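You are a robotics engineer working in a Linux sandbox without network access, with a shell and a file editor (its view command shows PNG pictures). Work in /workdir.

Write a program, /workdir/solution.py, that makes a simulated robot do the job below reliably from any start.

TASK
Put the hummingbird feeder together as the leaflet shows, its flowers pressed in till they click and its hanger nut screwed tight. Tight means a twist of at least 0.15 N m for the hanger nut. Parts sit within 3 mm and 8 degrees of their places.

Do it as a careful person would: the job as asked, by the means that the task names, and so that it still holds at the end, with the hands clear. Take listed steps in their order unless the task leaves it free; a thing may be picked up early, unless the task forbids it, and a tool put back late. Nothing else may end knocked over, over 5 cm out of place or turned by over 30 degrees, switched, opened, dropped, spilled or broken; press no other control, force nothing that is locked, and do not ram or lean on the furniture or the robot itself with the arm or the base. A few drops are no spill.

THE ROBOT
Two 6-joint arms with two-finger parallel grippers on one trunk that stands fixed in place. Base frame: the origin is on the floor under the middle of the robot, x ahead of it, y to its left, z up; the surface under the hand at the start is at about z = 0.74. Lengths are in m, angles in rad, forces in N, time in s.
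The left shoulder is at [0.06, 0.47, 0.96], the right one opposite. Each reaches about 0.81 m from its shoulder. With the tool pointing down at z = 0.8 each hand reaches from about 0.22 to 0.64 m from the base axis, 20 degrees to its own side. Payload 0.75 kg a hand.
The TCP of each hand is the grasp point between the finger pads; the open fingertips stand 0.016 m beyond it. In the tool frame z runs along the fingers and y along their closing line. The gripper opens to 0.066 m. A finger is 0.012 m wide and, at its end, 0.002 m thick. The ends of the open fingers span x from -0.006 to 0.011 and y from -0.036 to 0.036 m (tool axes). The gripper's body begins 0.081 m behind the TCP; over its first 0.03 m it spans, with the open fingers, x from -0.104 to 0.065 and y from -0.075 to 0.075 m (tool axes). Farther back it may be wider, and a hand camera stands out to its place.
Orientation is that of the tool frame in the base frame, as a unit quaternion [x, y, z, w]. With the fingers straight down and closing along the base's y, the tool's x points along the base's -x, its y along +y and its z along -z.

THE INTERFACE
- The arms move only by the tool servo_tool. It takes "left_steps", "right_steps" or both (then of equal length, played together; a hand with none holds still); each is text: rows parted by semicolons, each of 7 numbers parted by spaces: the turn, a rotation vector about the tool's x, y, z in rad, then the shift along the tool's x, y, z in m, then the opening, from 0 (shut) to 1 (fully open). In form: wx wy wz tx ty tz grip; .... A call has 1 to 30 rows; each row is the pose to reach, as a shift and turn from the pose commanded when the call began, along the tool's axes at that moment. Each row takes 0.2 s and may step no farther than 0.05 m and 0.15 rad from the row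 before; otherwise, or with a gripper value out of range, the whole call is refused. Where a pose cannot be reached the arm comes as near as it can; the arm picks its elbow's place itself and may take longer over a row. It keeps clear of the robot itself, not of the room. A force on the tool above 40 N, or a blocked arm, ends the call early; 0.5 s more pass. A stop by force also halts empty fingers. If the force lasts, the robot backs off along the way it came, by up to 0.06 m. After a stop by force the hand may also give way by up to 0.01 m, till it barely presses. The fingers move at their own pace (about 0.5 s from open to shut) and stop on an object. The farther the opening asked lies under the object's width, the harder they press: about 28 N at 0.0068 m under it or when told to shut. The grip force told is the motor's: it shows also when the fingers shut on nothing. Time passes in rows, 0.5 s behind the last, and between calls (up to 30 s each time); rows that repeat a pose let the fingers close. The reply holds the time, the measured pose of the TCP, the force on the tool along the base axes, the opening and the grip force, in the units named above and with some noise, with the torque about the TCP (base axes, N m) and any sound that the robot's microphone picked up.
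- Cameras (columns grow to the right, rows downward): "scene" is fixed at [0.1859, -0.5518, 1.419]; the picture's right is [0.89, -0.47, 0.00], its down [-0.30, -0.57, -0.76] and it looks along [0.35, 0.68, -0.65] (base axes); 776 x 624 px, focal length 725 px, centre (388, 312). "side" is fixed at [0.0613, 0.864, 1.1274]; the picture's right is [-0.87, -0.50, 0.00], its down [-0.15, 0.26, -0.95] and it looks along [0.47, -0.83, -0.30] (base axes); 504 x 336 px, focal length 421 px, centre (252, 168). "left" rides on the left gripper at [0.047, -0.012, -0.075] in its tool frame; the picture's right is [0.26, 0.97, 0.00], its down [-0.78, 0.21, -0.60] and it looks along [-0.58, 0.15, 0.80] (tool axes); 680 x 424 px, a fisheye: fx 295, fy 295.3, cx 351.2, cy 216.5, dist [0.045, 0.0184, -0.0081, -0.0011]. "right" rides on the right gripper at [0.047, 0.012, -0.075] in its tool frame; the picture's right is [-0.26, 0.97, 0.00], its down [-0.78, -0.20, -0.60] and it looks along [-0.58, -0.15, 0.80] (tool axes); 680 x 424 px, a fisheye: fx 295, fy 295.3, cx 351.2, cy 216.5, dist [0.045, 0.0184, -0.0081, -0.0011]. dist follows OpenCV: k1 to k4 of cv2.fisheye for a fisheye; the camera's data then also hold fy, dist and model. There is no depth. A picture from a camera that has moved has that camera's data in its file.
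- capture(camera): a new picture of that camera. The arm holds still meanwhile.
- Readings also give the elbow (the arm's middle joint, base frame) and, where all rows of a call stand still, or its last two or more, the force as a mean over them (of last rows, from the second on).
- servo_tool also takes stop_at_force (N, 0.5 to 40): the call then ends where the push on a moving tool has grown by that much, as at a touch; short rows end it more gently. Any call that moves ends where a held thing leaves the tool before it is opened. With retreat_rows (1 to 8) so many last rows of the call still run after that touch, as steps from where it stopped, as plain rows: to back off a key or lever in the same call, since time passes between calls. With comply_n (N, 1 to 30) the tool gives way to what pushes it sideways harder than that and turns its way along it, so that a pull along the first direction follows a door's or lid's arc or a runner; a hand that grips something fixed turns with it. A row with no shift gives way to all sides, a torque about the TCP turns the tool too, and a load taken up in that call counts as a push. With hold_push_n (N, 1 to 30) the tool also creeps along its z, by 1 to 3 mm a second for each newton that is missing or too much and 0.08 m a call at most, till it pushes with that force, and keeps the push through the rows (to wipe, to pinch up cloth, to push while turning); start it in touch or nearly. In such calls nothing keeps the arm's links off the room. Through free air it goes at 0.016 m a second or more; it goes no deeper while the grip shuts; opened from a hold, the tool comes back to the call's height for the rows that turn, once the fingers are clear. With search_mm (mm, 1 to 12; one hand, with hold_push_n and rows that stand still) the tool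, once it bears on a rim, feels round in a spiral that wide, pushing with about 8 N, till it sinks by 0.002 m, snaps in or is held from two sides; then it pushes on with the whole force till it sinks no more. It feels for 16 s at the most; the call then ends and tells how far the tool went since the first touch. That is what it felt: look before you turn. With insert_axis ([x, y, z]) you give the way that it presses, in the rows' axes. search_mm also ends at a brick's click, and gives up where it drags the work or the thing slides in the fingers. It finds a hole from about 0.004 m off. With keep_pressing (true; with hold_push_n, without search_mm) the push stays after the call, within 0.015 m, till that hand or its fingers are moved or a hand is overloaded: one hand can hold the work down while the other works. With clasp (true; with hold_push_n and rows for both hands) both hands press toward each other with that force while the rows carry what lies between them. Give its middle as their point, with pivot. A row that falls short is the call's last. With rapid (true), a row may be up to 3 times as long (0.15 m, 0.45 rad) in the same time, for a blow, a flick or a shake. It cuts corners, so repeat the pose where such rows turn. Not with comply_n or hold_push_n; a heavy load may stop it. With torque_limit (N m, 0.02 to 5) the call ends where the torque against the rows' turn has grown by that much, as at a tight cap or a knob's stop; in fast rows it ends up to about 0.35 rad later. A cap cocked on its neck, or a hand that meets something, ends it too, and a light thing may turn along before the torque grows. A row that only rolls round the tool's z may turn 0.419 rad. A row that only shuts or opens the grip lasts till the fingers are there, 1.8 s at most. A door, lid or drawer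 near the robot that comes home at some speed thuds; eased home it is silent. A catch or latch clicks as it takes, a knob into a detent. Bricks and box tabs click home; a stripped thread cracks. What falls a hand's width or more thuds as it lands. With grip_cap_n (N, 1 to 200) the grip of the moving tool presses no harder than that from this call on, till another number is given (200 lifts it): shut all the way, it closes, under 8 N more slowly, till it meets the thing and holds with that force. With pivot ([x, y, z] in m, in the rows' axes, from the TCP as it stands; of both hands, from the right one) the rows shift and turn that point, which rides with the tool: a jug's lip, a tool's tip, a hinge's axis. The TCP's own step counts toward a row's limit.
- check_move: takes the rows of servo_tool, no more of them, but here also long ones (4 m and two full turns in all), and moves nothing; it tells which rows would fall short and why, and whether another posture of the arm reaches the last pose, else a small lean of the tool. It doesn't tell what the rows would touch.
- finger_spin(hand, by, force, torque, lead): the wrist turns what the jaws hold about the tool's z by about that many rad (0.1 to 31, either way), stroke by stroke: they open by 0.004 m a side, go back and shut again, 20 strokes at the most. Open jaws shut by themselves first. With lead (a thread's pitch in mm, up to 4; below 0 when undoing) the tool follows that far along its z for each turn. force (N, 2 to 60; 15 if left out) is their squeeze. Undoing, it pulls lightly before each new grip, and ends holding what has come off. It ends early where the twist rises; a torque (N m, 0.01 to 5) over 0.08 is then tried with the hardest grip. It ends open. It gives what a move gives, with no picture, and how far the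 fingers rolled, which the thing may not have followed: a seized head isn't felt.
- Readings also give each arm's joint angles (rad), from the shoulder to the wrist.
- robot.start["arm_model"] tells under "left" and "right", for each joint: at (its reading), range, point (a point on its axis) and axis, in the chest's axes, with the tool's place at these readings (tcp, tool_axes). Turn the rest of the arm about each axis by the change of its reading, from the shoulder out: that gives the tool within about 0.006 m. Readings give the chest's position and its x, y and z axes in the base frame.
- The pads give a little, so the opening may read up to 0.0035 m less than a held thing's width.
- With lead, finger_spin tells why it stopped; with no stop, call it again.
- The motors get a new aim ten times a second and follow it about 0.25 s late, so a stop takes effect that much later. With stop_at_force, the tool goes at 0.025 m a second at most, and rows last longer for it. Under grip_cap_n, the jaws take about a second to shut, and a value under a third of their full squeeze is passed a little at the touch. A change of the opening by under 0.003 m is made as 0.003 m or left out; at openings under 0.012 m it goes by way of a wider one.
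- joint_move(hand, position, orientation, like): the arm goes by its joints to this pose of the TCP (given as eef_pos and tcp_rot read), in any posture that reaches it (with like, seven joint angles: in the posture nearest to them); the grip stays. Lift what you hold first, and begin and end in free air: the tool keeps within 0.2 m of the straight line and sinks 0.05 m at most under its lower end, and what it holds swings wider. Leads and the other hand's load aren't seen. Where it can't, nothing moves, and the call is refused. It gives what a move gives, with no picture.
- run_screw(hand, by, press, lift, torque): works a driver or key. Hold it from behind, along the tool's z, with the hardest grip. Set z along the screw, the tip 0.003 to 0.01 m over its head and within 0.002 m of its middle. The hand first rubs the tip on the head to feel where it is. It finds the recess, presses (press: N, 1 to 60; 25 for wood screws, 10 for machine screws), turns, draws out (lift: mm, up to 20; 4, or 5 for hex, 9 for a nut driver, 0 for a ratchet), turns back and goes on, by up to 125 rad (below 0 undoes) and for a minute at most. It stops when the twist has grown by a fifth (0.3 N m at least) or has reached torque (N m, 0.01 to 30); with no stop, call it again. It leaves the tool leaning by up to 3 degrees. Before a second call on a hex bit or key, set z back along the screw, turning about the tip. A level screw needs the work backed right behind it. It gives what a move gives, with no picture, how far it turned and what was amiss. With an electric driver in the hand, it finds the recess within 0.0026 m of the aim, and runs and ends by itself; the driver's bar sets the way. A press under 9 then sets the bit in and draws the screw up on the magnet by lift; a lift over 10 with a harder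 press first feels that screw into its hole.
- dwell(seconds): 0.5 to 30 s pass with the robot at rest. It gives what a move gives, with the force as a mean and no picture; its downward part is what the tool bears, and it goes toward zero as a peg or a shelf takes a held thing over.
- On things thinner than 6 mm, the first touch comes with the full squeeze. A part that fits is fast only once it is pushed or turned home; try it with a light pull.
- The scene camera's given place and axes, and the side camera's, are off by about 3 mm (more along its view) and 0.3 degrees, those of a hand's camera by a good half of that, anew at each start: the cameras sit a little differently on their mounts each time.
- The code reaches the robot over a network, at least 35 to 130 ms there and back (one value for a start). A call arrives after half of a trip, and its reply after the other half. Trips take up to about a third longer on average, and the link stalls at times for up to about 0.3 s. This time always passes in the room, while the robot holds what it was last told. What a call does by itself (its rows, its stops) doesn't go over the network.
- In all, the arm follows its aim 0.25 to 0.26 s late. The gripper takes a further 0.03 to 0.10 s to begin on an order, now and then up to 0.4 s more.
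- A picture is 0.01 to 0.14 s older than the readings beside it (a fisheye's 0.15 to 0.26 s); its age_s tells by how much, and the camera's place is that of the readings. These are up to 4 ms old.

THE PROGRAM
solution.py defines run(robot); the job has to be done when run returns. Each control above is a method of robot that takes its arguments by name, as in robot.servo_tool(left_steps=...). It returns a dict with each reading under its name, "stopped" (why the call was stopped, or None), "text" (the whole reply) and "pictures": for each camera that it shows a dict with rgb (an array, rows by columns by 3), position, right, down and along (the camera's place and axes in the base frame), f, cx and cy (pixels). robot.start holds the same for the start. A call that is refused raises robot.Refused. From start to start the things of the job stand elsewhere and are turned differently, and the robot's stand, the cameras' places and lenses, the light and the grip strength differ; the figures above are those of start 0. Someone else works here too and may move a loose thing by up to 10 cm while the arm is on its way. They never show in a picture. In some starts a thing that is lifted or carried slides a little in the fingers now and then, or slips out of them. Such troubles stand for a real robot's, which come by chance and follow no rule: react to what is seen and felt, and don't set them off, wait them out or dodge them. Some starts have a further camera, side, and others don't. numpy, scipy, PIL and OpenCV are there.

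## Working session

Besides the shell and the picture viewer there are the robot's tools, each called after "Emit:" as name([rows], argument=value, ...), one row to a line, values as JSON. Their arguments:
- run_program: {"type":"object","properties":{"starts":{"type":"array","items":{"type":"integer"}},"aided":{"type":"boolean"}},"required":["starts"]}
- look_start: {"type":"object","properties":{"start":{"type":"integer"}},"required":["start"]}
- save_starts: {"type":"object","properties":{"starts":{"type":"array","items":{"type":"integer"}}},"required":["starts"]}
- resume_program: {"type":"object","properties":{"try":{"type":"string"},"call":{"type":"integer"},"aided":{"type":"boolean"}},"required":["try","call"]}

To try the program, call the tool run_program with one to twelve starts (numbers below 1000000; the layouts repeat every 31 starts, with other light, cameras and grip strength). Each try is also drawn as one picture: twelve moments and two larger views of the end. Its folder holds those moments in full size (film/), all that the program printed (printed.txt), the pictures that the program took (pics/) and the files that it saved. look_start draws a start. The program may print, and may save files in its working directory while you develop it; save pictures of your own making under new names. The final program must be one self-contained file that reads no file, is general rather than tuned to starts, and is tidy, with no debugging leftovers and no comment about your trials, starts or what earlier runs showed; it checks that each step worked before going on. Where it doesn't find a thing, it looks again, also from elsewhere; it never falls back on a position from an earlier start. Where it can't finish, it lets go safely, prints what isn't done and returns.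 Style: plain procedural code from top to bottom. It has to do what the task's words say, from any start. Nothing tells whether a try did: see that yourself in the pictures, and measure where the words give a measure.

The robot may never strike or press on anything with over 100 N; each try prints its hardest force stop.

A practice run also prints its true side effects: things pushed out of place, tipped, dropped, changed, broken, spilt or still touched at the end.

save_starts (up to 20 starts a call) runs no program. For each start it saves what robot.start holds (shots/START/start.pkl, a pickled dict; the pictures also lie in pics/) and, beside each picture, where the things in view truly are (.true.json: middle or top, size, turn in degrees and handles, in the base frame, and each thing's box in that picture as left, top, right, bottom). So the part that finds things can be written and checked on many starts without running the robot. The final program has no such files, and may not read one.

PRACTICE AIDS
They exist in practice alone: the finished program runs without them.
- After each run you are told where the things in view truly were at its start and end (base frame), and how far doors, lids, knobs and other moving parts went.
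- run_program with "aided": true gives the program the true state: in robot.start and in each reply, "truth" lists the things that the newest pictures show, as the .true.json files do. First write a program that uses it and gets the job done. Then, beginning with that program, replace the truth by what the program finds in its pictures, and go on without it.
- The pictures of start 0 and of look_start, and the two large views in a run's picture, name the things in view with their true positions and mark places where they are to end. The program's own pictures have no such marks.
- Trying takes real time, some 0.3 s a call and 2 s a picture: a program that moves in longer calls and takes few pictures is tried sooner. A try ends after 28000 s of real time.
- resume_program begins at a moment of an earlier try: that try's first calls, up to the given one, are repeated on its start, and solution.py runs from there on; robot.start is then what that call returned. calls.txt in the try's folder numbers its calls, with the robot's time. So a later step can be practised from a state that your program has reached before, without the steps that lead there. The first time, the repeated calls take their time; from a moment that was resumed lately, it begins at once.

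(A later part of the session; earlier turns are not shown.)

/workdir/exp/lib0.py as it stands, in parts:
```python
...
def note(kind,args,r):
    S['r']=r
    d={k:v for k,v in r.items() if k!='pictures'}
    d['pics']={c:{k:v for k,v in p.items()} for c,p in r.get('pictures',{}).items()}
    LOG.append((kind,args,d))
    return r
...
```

View /workdir/view/g.png

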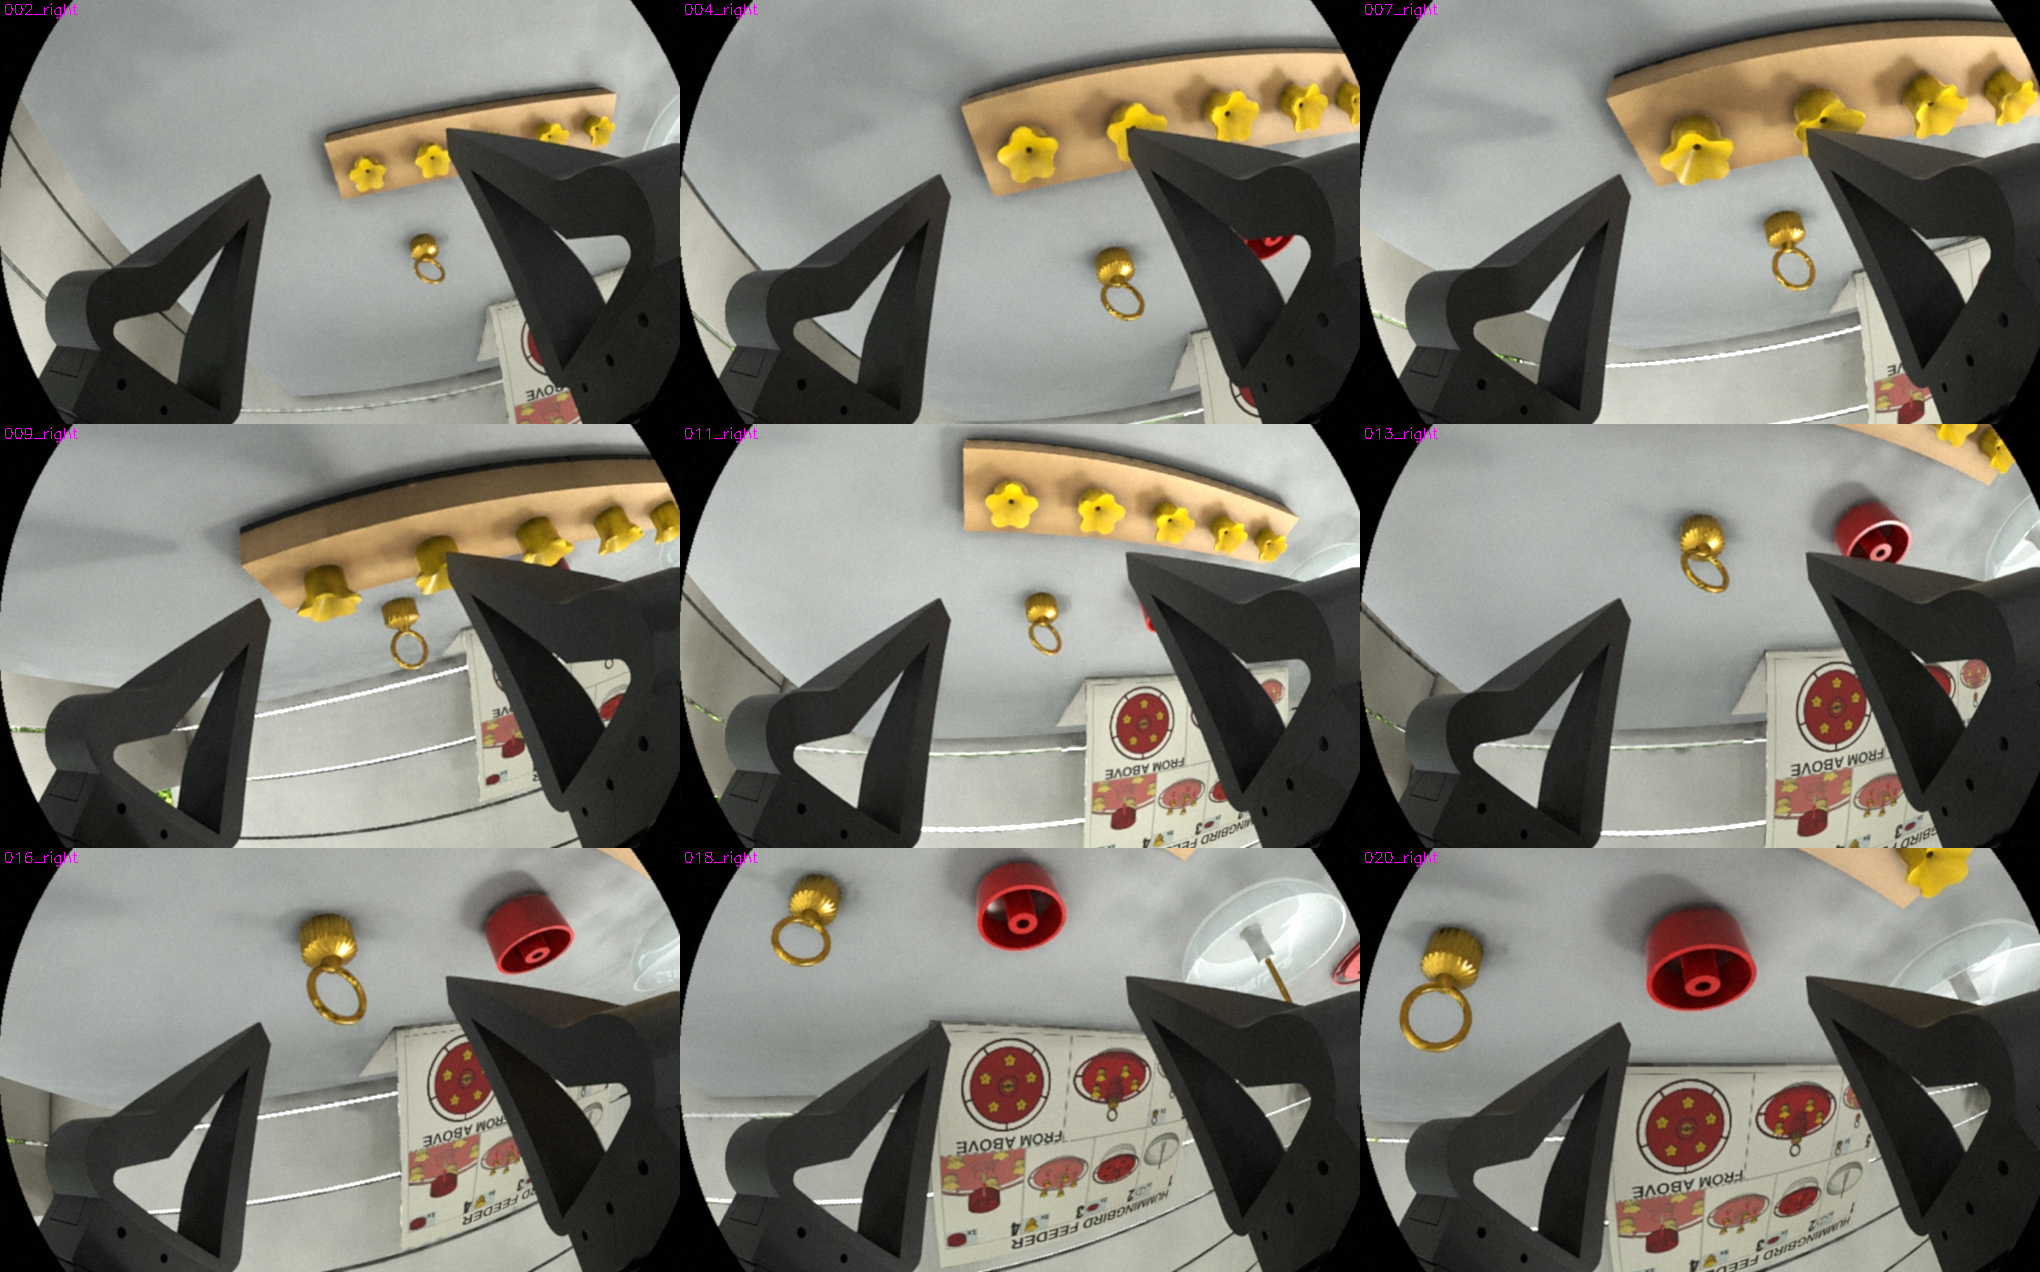

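View /workdir/view/g2.png

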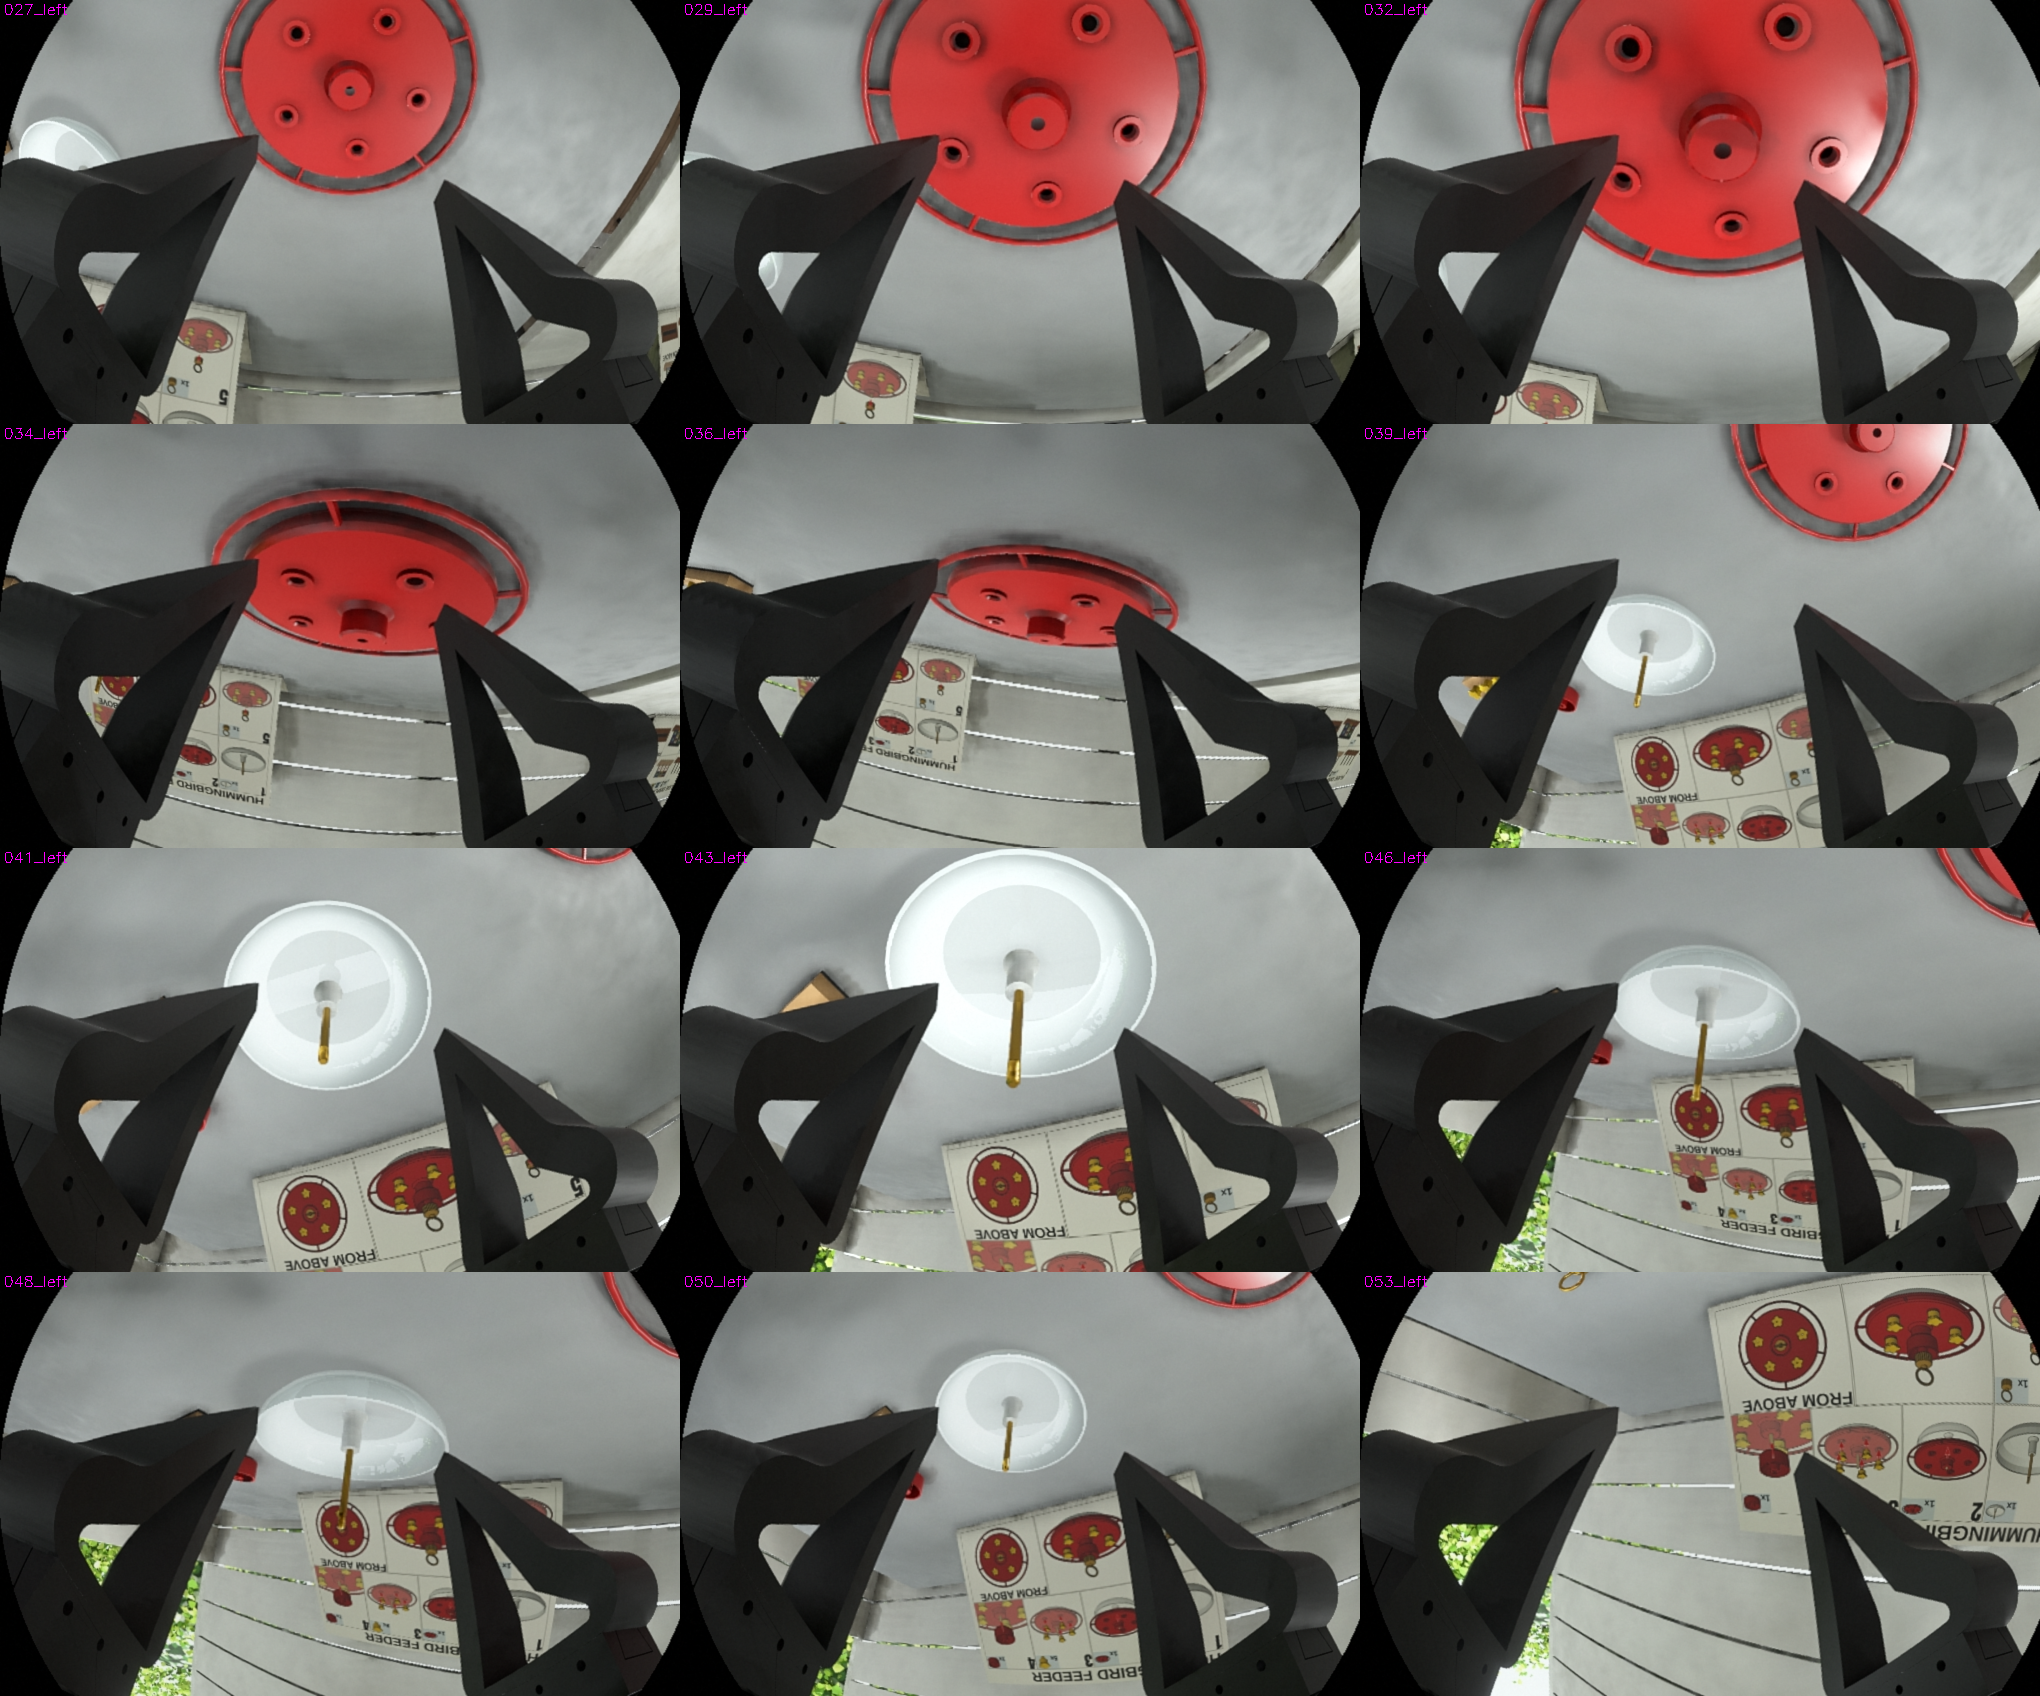

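```bash
cd /workdir; python3 - <<'E'
import pickle
L=pickle.load(open('runs/003_start0/log.pkl','rb'))
for i,(k,a,d) in enumerate(L):
    ex=[l for l in d['text'].split('\n') if not l.startswith(('left_','right_','chest','clock')) and l!='taken' and 'allow a turn' not in l]
    if ex: print(i,k,ex)
print(L[47][2]['left_joint angles'],L[35][2]['left_joint angles'])
print(L[4][2].keys(), L[4][2]['truth'][:1])
E
P=runs/003_start0/pics; python3 - <<'E'
import cv2,numpy as np
P='/workdir/runs/003_start0/pics/'
def c(f,x,y,w=60,s=5): 
    im=cv2.imread(P+f+'.png')[max(0,y-w):y+w,x-w:x+w]; im=cv2.copyMakeBorder(im,2*w-im.shape[0],0,0,0,0); return cv2.resize(im[::-1,::-1],None,fx=s,fy=s,interpolation=cv2.INTER_CUBIC)
a=np.hstack([c('009_right',330,165),c('007_right',337,150),c('016_right',335,120)])
b=np.hstack([c('020_right',342,110),c('034_left',385,175),c('043_left',337,180)])
cv2.imwrite('/workdir/view/g.png',np.vstack([a,b]))
E
```

```text
31 servo ["left hand out of reach, approached as far as the arm can: row 2 (row 2: the arm would meet the robot's body; short by 0.009 m and 0.017 rad)"]
41 servo ["left hand out of reach, approached as far as the arm can: row 1 (row 1: the arm can't take that pose from this posture; short by 0.004 m and 0.0 rad)"]
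[0.867, 0.557, 0.0, 1.045, 0.023, 1.628, 0.344] [0.651, 0.819, 0.0, 0.834, 0.019, 1.503, -0.016]
dict_keys(['stopped', 'text', 'taken', 'truth', 'pics']) [{'name': 'feeder dish', 'centre': [0.535, 0.095, 0.789], 'size': [0.157, 0.157, 0.098], 'yaw': -121.0, 'tilt': 0, 'foot_top_z': [0.74, 0.838]}]
```

View /workdir/view/g.png

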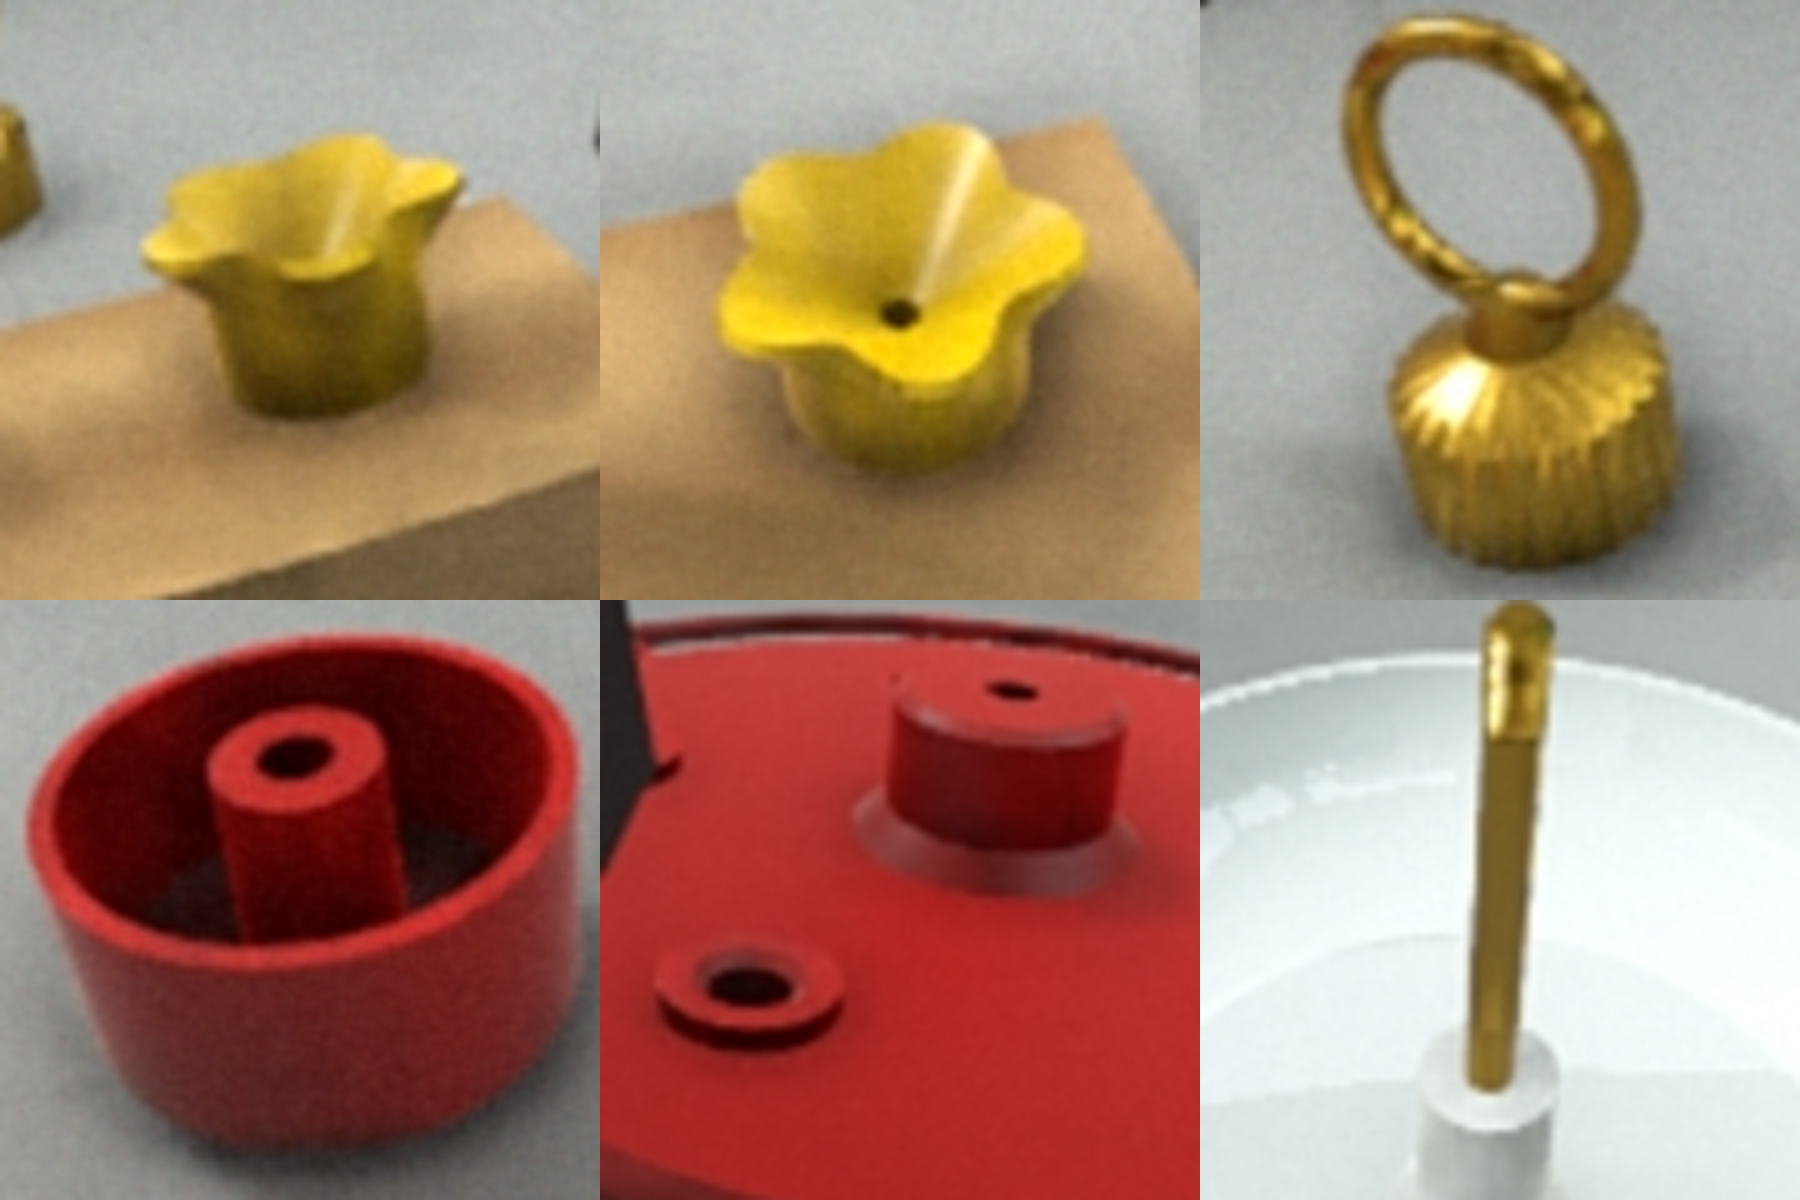

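```bash
cd /workdir; cat > tools/vis.py <<'E'
import numpy as np, cv2, pickle
from scipy.spatial.transform import Rotation as Rot
from scipy.ndimage import map_coordinates, gaussian_filter1d
UP=np.array([0,0,1.])
def unit(v): return v/np.linalg.norm(v,axis=-1,keepdims=True)
def rv(w): return Rot.from_rotvec(w).as_matrix()
def camR(pic): 
    R=np.stack([pic['right'],pic['down'],pic['along']],1); u,_,v=np.linalg.svd(R); return u@v
def pix(pic,P):
    Q=(P-pic['position'])@camR(pic)
    if 'dist' not in pic: return Q[...,:2]/Q[...,2:]*pic['f']+[pic['cx'],pic['cy']]
    r=np.hypot(Q[...,0],Q[...,1])+1e-12; t=np.arctan2(r,Q[...,2]); k=pic['dist']
    d=t*(1+k[0]*t**2+k[1]*t**4+k[2]*t**6+k[3]*t**8)/r
    return Q[...,:2]*d[...,None]*[pic['f'],pic['fy']]+[pic['cx'],pic['cy']]
def ray(pic,uv):
    q=(np.asarray(uv,float)-[pic['cx'],pic['cy']])/[pic['f'],pic.get('fy',pic['f'])]
    if 'dist' in pic:
        d=np.linalg.norm(q,axis=-1,keepdims=True)+1e-12; t=d.copy(); k=pic['dist']
        for _ in range(12): t=d/(1+k[0]*t**2+k[1]*t**4+k[2]*t**6+k[3]*t**8)
        Q=np.concatenate([q/d*np.sin(t),np.cos(t)],-1)
    else: Q=unit(np.concatenate([q,np.ones_like(q[...,:1])],-1))
    return Q@camR(pic).T
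def onplane(pic,uv,z):
    d=ray(pic,uv); return pic['position']+d*((z-pic['position'][2])/d[...,2:])
def pics_of(run):
    L=pickle.load(open(f'/workdir/runs/{run}/log.pkl','rb')); out=[]; last=None
    for i,(k,a,d) in enumerate(L):
        if 'left_eef_pos' in d: last=d
        for c,p in d['pics'].items():
            p=dict(p); p['cam']=c; p['i']=i; p['read']=last; out.append(p)
    return out
def rectify(pic,centre,half,n=600,z=None):
    g=np.linspace(-half,half,n); X,Y=np.meshgrid(-g,-g,indexing='ij')
    P=np.stack([X+centre[0],Y+centre[1],0*X+centre[2]],-1); uv=pix(pic,P).astype(np.float32)
    return cv2.remap(pic['rgb'],uv[...,0],uv[...,1],cv2.INTER_CUBIC)
E
python3 - <<'E'
import sys; sys.path.insert(0,'/workdir/tools')
from vis import *
ims=[]
for s in (0,4,16,18):
    d=pickle.load(open(f'/workdir/shots/{s}/start.pkl','rb')); p=d['pictures']['scene']
    im=rectify(p,[0.45,0.05,0.74],0.5,500).copy()
    for x in np.arange(0,1.0,0.1): cv2.line(im,(0,int((0.95-x)*500)),(500,int((0.95-x)*500)),(0,255,255),1); cv2.putText(im,'%.1f'%x,(0,int((0.95-x)*500)),0,.4,(0,255,255))
    ims.append(im)
cv2.imwrite('/workdir/view/g.png',np.hstack(ims)[...,::-1])
E
```

```text
(no output)
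```

View /workdir/view/g.png

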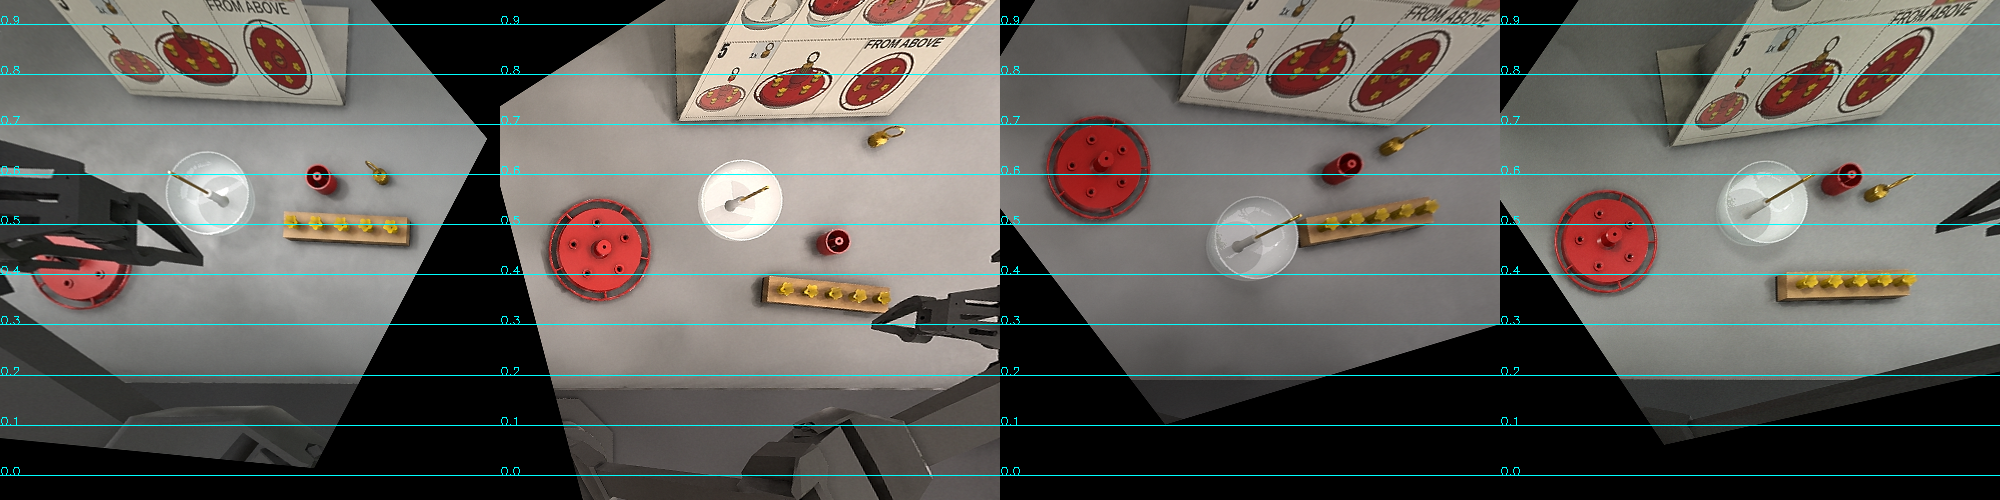

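```bash
cd /workdir; cat > tools/cal.py <<'E'
import sys; sys.path.insert(0,'/workdir/tools')
from vis import *
from scipy.optimize import least_squares
def chans(pic):
    if 'ch' not in pic:
        r,g,b=np.moveaxis(pic['rgb'].astype(np.float32),2,0)
        pic['ch']={'red':r-(g+b)/2,'R':r,'G':g,'yel':np.minimum(r,g)-b,'lum':(r+g+b)/3,'rb':r-b}
    return pic['ch']
def circ(r,z,n=48,c=(0,0),a0=0,a1=2*np.pi):
    a=a0+(a1-a0)*(np.arange(n)+.5)/n; o=np.stack([np.cos(a),np.sin(a),0*a],1)
    return o*r+[c[0],c[1],z],np.cross(UP,o),o
def edge(P,T,O,eye,r=0):
    v=unit(P-eye); n=unit(np.cross(T,v)); n*=np.sign((n*O).sum(1))[:,None]
    if r:
        s=r/np.linalg.norm(P-eye,axis=1)[:,None]; n=n*np.sqrt(1-s*s)-v*s
    return P+r*n,n
def tube(P,T,eye,r):
    n=np.cross(T,P-eye); a=edge(P,T,n,eye,r); b=edge(P,T,-n,eye,r)
    return np.vstack([a[0],b[0]]),np.vstack([a[1],b[1]])
def line(a,b,n):
    s=(np.arange(n)[:,None]+.5)/n; a=np.array(a,float); b=np.array(b,float)
    return a+(b-a)*s,np.tile(unit(b-a),(n,1))
def measure(pic,P,N,ch,sign,w,minc=4):
    d=np.linalg.norm(P-pic['position'],axis=1)/pic['f']
    s=np.arange(-w-2,w+2.01,0.5)
    T=unit(np.cross(N,P-pic['position']))
    prof=0
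    for o in(-1,0,1):
        uv=pix(pic,P[:,None]+(s[None,:,None]*N[:,None]+o*T[:,None])*d[:,None,None])
        prof=prof+map_coordinates(chans(pic)[ch],[uv[...,1],uv[...,0]],order=1,cval=np.nan)/3
    dark=map_coordinates(pic.get('occ',np.zeros(pic['rgb'].shape[:2],np.float32)),[uv[...,1],uv[...,0]],order=1,cval=1)
    g=-sign*gaussian_filter1d(prof,1.2,axis=1,order=1,mode='nearest')*2
    ok=np.isfinite(g).all(1); g=np.nan_to_num(g)
    k=np.argmax((g*np.exp(-.5*(s/w/1.2)**2))[:,3:-3],1)+3; i=np.arange(len(P))
    for _ in range(2): k=np.clip(k+(g[i,k+1]>g[i,k])-1*(g[i,k-1]>g[i,k]),1,len(s)-2)
    a,b,c=g[i,k-1],g[i,k],g[i,k+1]
    off=s[k]+0.5*np.clip(0.5*(a-c)/np.minimum(a-2*b+c,-1e-6),-1,1)
    ok&=(b>minc)&(dark[i,k]<.1)
    return unit(P+N*(off*d)[:,None]-pic['position']),ok
def world(model,par,pic,R,p):
    eye=R.T@(pic['position']-p)
    return [(P@R.T+p,N@R.T,ch,sg,vis) for (P,N),ch,sg,vis in model(par,eye)]
def bundle(model,par,free,pics,poses,ws=(8,5,3,2,2),prior=None,dofs=6):
    par=dict(par); poses=list(poses)
    for w in ws:
        M=[]
        for pic,(R,p) in zip(pics,poses):
            m=[]
            for P,N,ch,sg,vis in world(model,par,pic,R,p):
                r,ok=measure(pic,P,N,ch,sg,w); m.append((r,ok&vis))
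            M.append(m)
        def unpack(x):
            q=dict(par)
            for j,k in enumerate(free): q[k]=par[k]+x[j]*1e-3
            y=x[len(free):].reshape(-1,6)
            return q,[(rv(d[:3]*.01)@R,p+d[3:]*1e-3) for d,(R,p) in zip(y,poses)]
        def res(x):
            q,ps=unpack(x); out=[x*0.05]
            for pic,(R,p),m in zip(pics,ps,M):
                for (P,N,*_),(r,ok) in zip(world(model,q,pic,R,p),m):
                    out.append((pic['f']*((unit(P-pic['position'])-r)*N).sum(1))[ok])
            return np.concatenate(out)
        sol=least_squares(res,np.zeros(len(free)+6*len(pics)),loss='cauchy',f_scale=max(.4,w/5),max_nfev=12)
        par,poses=unpack(sol.x)
    print('median res px',np.median(abs(sol.fun)),'n',len(sol.fun))
    return par,poses
def draw(model,par,pic,R,p,scale=2,half=None,col=(0,255,255)):
    W=world(model,par,pic,R,p); uv=np.vstack([pix(pic,P[vis&np.ones(len(P),bool)]) for P,N,ch,sg,vis in W])
    c=(uv.min(0)+uv.max(0))/2; half=half or (uv.max(0)-uv.min(0)).max()/2+8; k=scale*100/half
    A=np.array([[k,0,scale*100-k*c[0]],[0,k,scale*100-k*c[1]]])
    im=cv2.warpAffine(pic['rgb'],A,(int(scale*200),)*2,flags=cv2.INTER_CUBIC)
    for q in uv@A[:,:2].T+A[:,2]: cv2.circle(im,(int(round(q[0]*16)),int(round(q[1]*16))),14,col,-1,cv2.LINE_AA,4)
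    return im
def save(ims,cols,name='g'):
    ims=list(ims)
    while len(ims)%cols: ims.append(0*ims[0])
    cv2.imwrite(f'/workdir/view/{name}.png',np.vstack([np.hstack(ims[i:i+cols]) for i in range(0,len(ims),cols)])[...,::-1])
def occl(pic):
    m=(cv2.GaussianBlur(pic['rgb'],(0,0),1.5).max(2)<62).astype(np.uint8)
    m=cv2.morphologyEx(m,cv2.MORPH_OPEN,np.ones((5,5),np.uint8))
    n,l,st,_=cv2.connectedComponentsWithStats(m); m=np.isin(l,[i for i in range(1,n) if st[i,4]>3000]).astype(np.uint8)
    pic['occ']=cv2.dilate(m,np.ones((9,9),np.uint8)).astype(np.float32)
E
cat > tools/cal_cover.py <<'E'
from cal import *
par=dict(Rr=.1003,rr=.0022,zr=.005,Rd=.081,zd=.011,Rh=.052,zh=.0135,rh=.004,rb=.015,zb=.029,rc=.0033,zt=.030,rs=.0015,zs=.005,zdb=0.0005,Rdb=.081,rco=.0085,zco=.014)
def model(q,eye):
    out=[]
    P,T,O=circ(q['Rr'],q['zr'],120); out.append((tube(P,T,eye,q['rr']),'red',1,True))
    P,T,O=circ(q['Rd'],q['zd'],90); far=((eye-P)*O).sum(1)<-0.0; out.append((edge(P,T,O,eye),'red',1,far))
    for k in range(5):
        a=k*2*np.pi/5; c=q['Rh']*np.array([np.cos(a),np.sin(a)])
        P,T,O=circ(q['rh'],q['zh'],14,c); out.append((edge(P,T,O,eye),'R',-1,True))
        o=np.array([np.cos(a+np.pi/5),np.sin(a+np.pi/5),0]); P,T=line(o*.087+UP*q['zs'],o*.096+UP*q['zs'],4); out.append((tube(P,T,eye,q['rs']),'red',1,True))
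    P,T,O=circ(q['rc'],q['zt'],14); out.append((edge(P,T,O,eye),'R',-1,True))
    return out
if __name__=='__main__':
    pics=[p for p in pics_of('003_start0') if p['cam']=='left' and p['i'] in(24,26,28,30,34)]
    poses=[]
    for pic in pics: occl(pic)
    pts={24:[(297,33),(386,21),(418,99),(357,148),(287,115),(350,90)],26:[(282,40),(409,22),(449,131),(366,193),(273,154),(358,124)],28:[(270,47),(426,26),(469,155),(371,225),(263,179),(362,150)],
         30:[(297,156),(414,156),None,None,(297,199),(362,216)],34:[None,None,(537,59),(465,59),None,(517,9)]}
    for pic in pics:
        u=pts[pic['i']]; X=[];U=[]
        a0=np.arctan2(*(onplane(pics[1],pts[26][0],.753)[:2]-onplane(pics[1],pts[26][5],.77)[:2])[::-1])
        for k in range(6):
            if u[k] is None: continue
            X.append([.052*np.cos(-k*2*np.pi/5),.052*np.sin(-k*2*np.pi/5),.0135] if k<5 else [0,0,.03]); U.append(u[k])
        R0=rv(UP*a0); p0=np.array([.42,.371,.74])
        s=least_squares(lambda x:np.r_[(pix(pic,np.array(X)@(rv(x[:3])@R0).T+p0+x[3:])-U).ravel(),x[:3]*20,x[3:]*50],np.zeros(6))
        print(np.round(np.degrees(a0),1),np.round(s.x,3),s.cost); poses.append((rv(s.x[:3])@R0,p0+s.x[3:]))
    pics=pics[:4]; poses=poses[:4]
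    par,poses=bundle(model,par,['Rh'],pics,poses,(10,6,4))
    par,poses=bundle(model,par,['rr','zr','Rd','zd','Rh','zh','rh','rc','rs','zs'],pics,poses,(4,3,2,2))
    print({k:round(v*1e3,2) for k,v in par.items()})
    for pic,(R,p) in zip(pics,poses): print(pic['i'],np.round((p-[.42,.371,.74])*1e3,1),np.round(Rot.from_matrix(R).as_euler('ZYX',degrees=True),2))
    save([draw(model,par,pic,R,p,4) for pic,(R,p) in zip(pics,poses)],2)
E
cd tools; time python3 cal_cover.py
```

```text
-121.7 [-0.036  0.018 -0.004 -0.004 -0.008  0.007] 1.1139764408898896
-121.7 [-0.046  0.024  0.006 -0.002 -0.004  0.006] 4.516070168642772
-121.7 [-0.022  0.019  0.007 -0.002 -0.002  0.004] 1.9252287345226922
-121.7 [-0.054 -0.022 -0.018 -0.002  0.017  0.003] 2.2080355714444653
-121.7 [-0.063  0.104 -1.164 -0.023 -0.013  0.013] 298.8539966744082
median res px 0.4096275206171671 n 1253
median res px 0.19714161568014507 n 1261
{'Rr': 100.3, 'rr': np.float64(2.19), 'zr': np.float64(7.49), 'Rd': np.float64(83.94), 'zd': np.float64(8.6), 'Rh': np.float64(54.77), 'zh': np.float64(11.9), 'rh': np.float64(4.36), 'rb': 15.0, 'zb': 29.0, 'rc': np.float64(3.43), 'zt': 30.0, 'rs': np.float64(1.88), 'zs': np.float64(7.4), 'zdb': 0.5, 'Rdb': 81.0, 'rco': 8.5, 'zco': 14.0}
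24 [-2.1 -8.2 -1. ] [-122.09   -2.87    0.43]
26 [ 0.1 -3.2 -0.2] [-121.52   -2.54    0.27]
28 [ 0.9 -1.1 -0.3] [-121.34   -2.39    0.19]
30 [ 5.2 19.4  0.8] [-121.22   -1.85    1.19]
real	0m17.913s
user	0m22.520s
sys	0m0.265s
```

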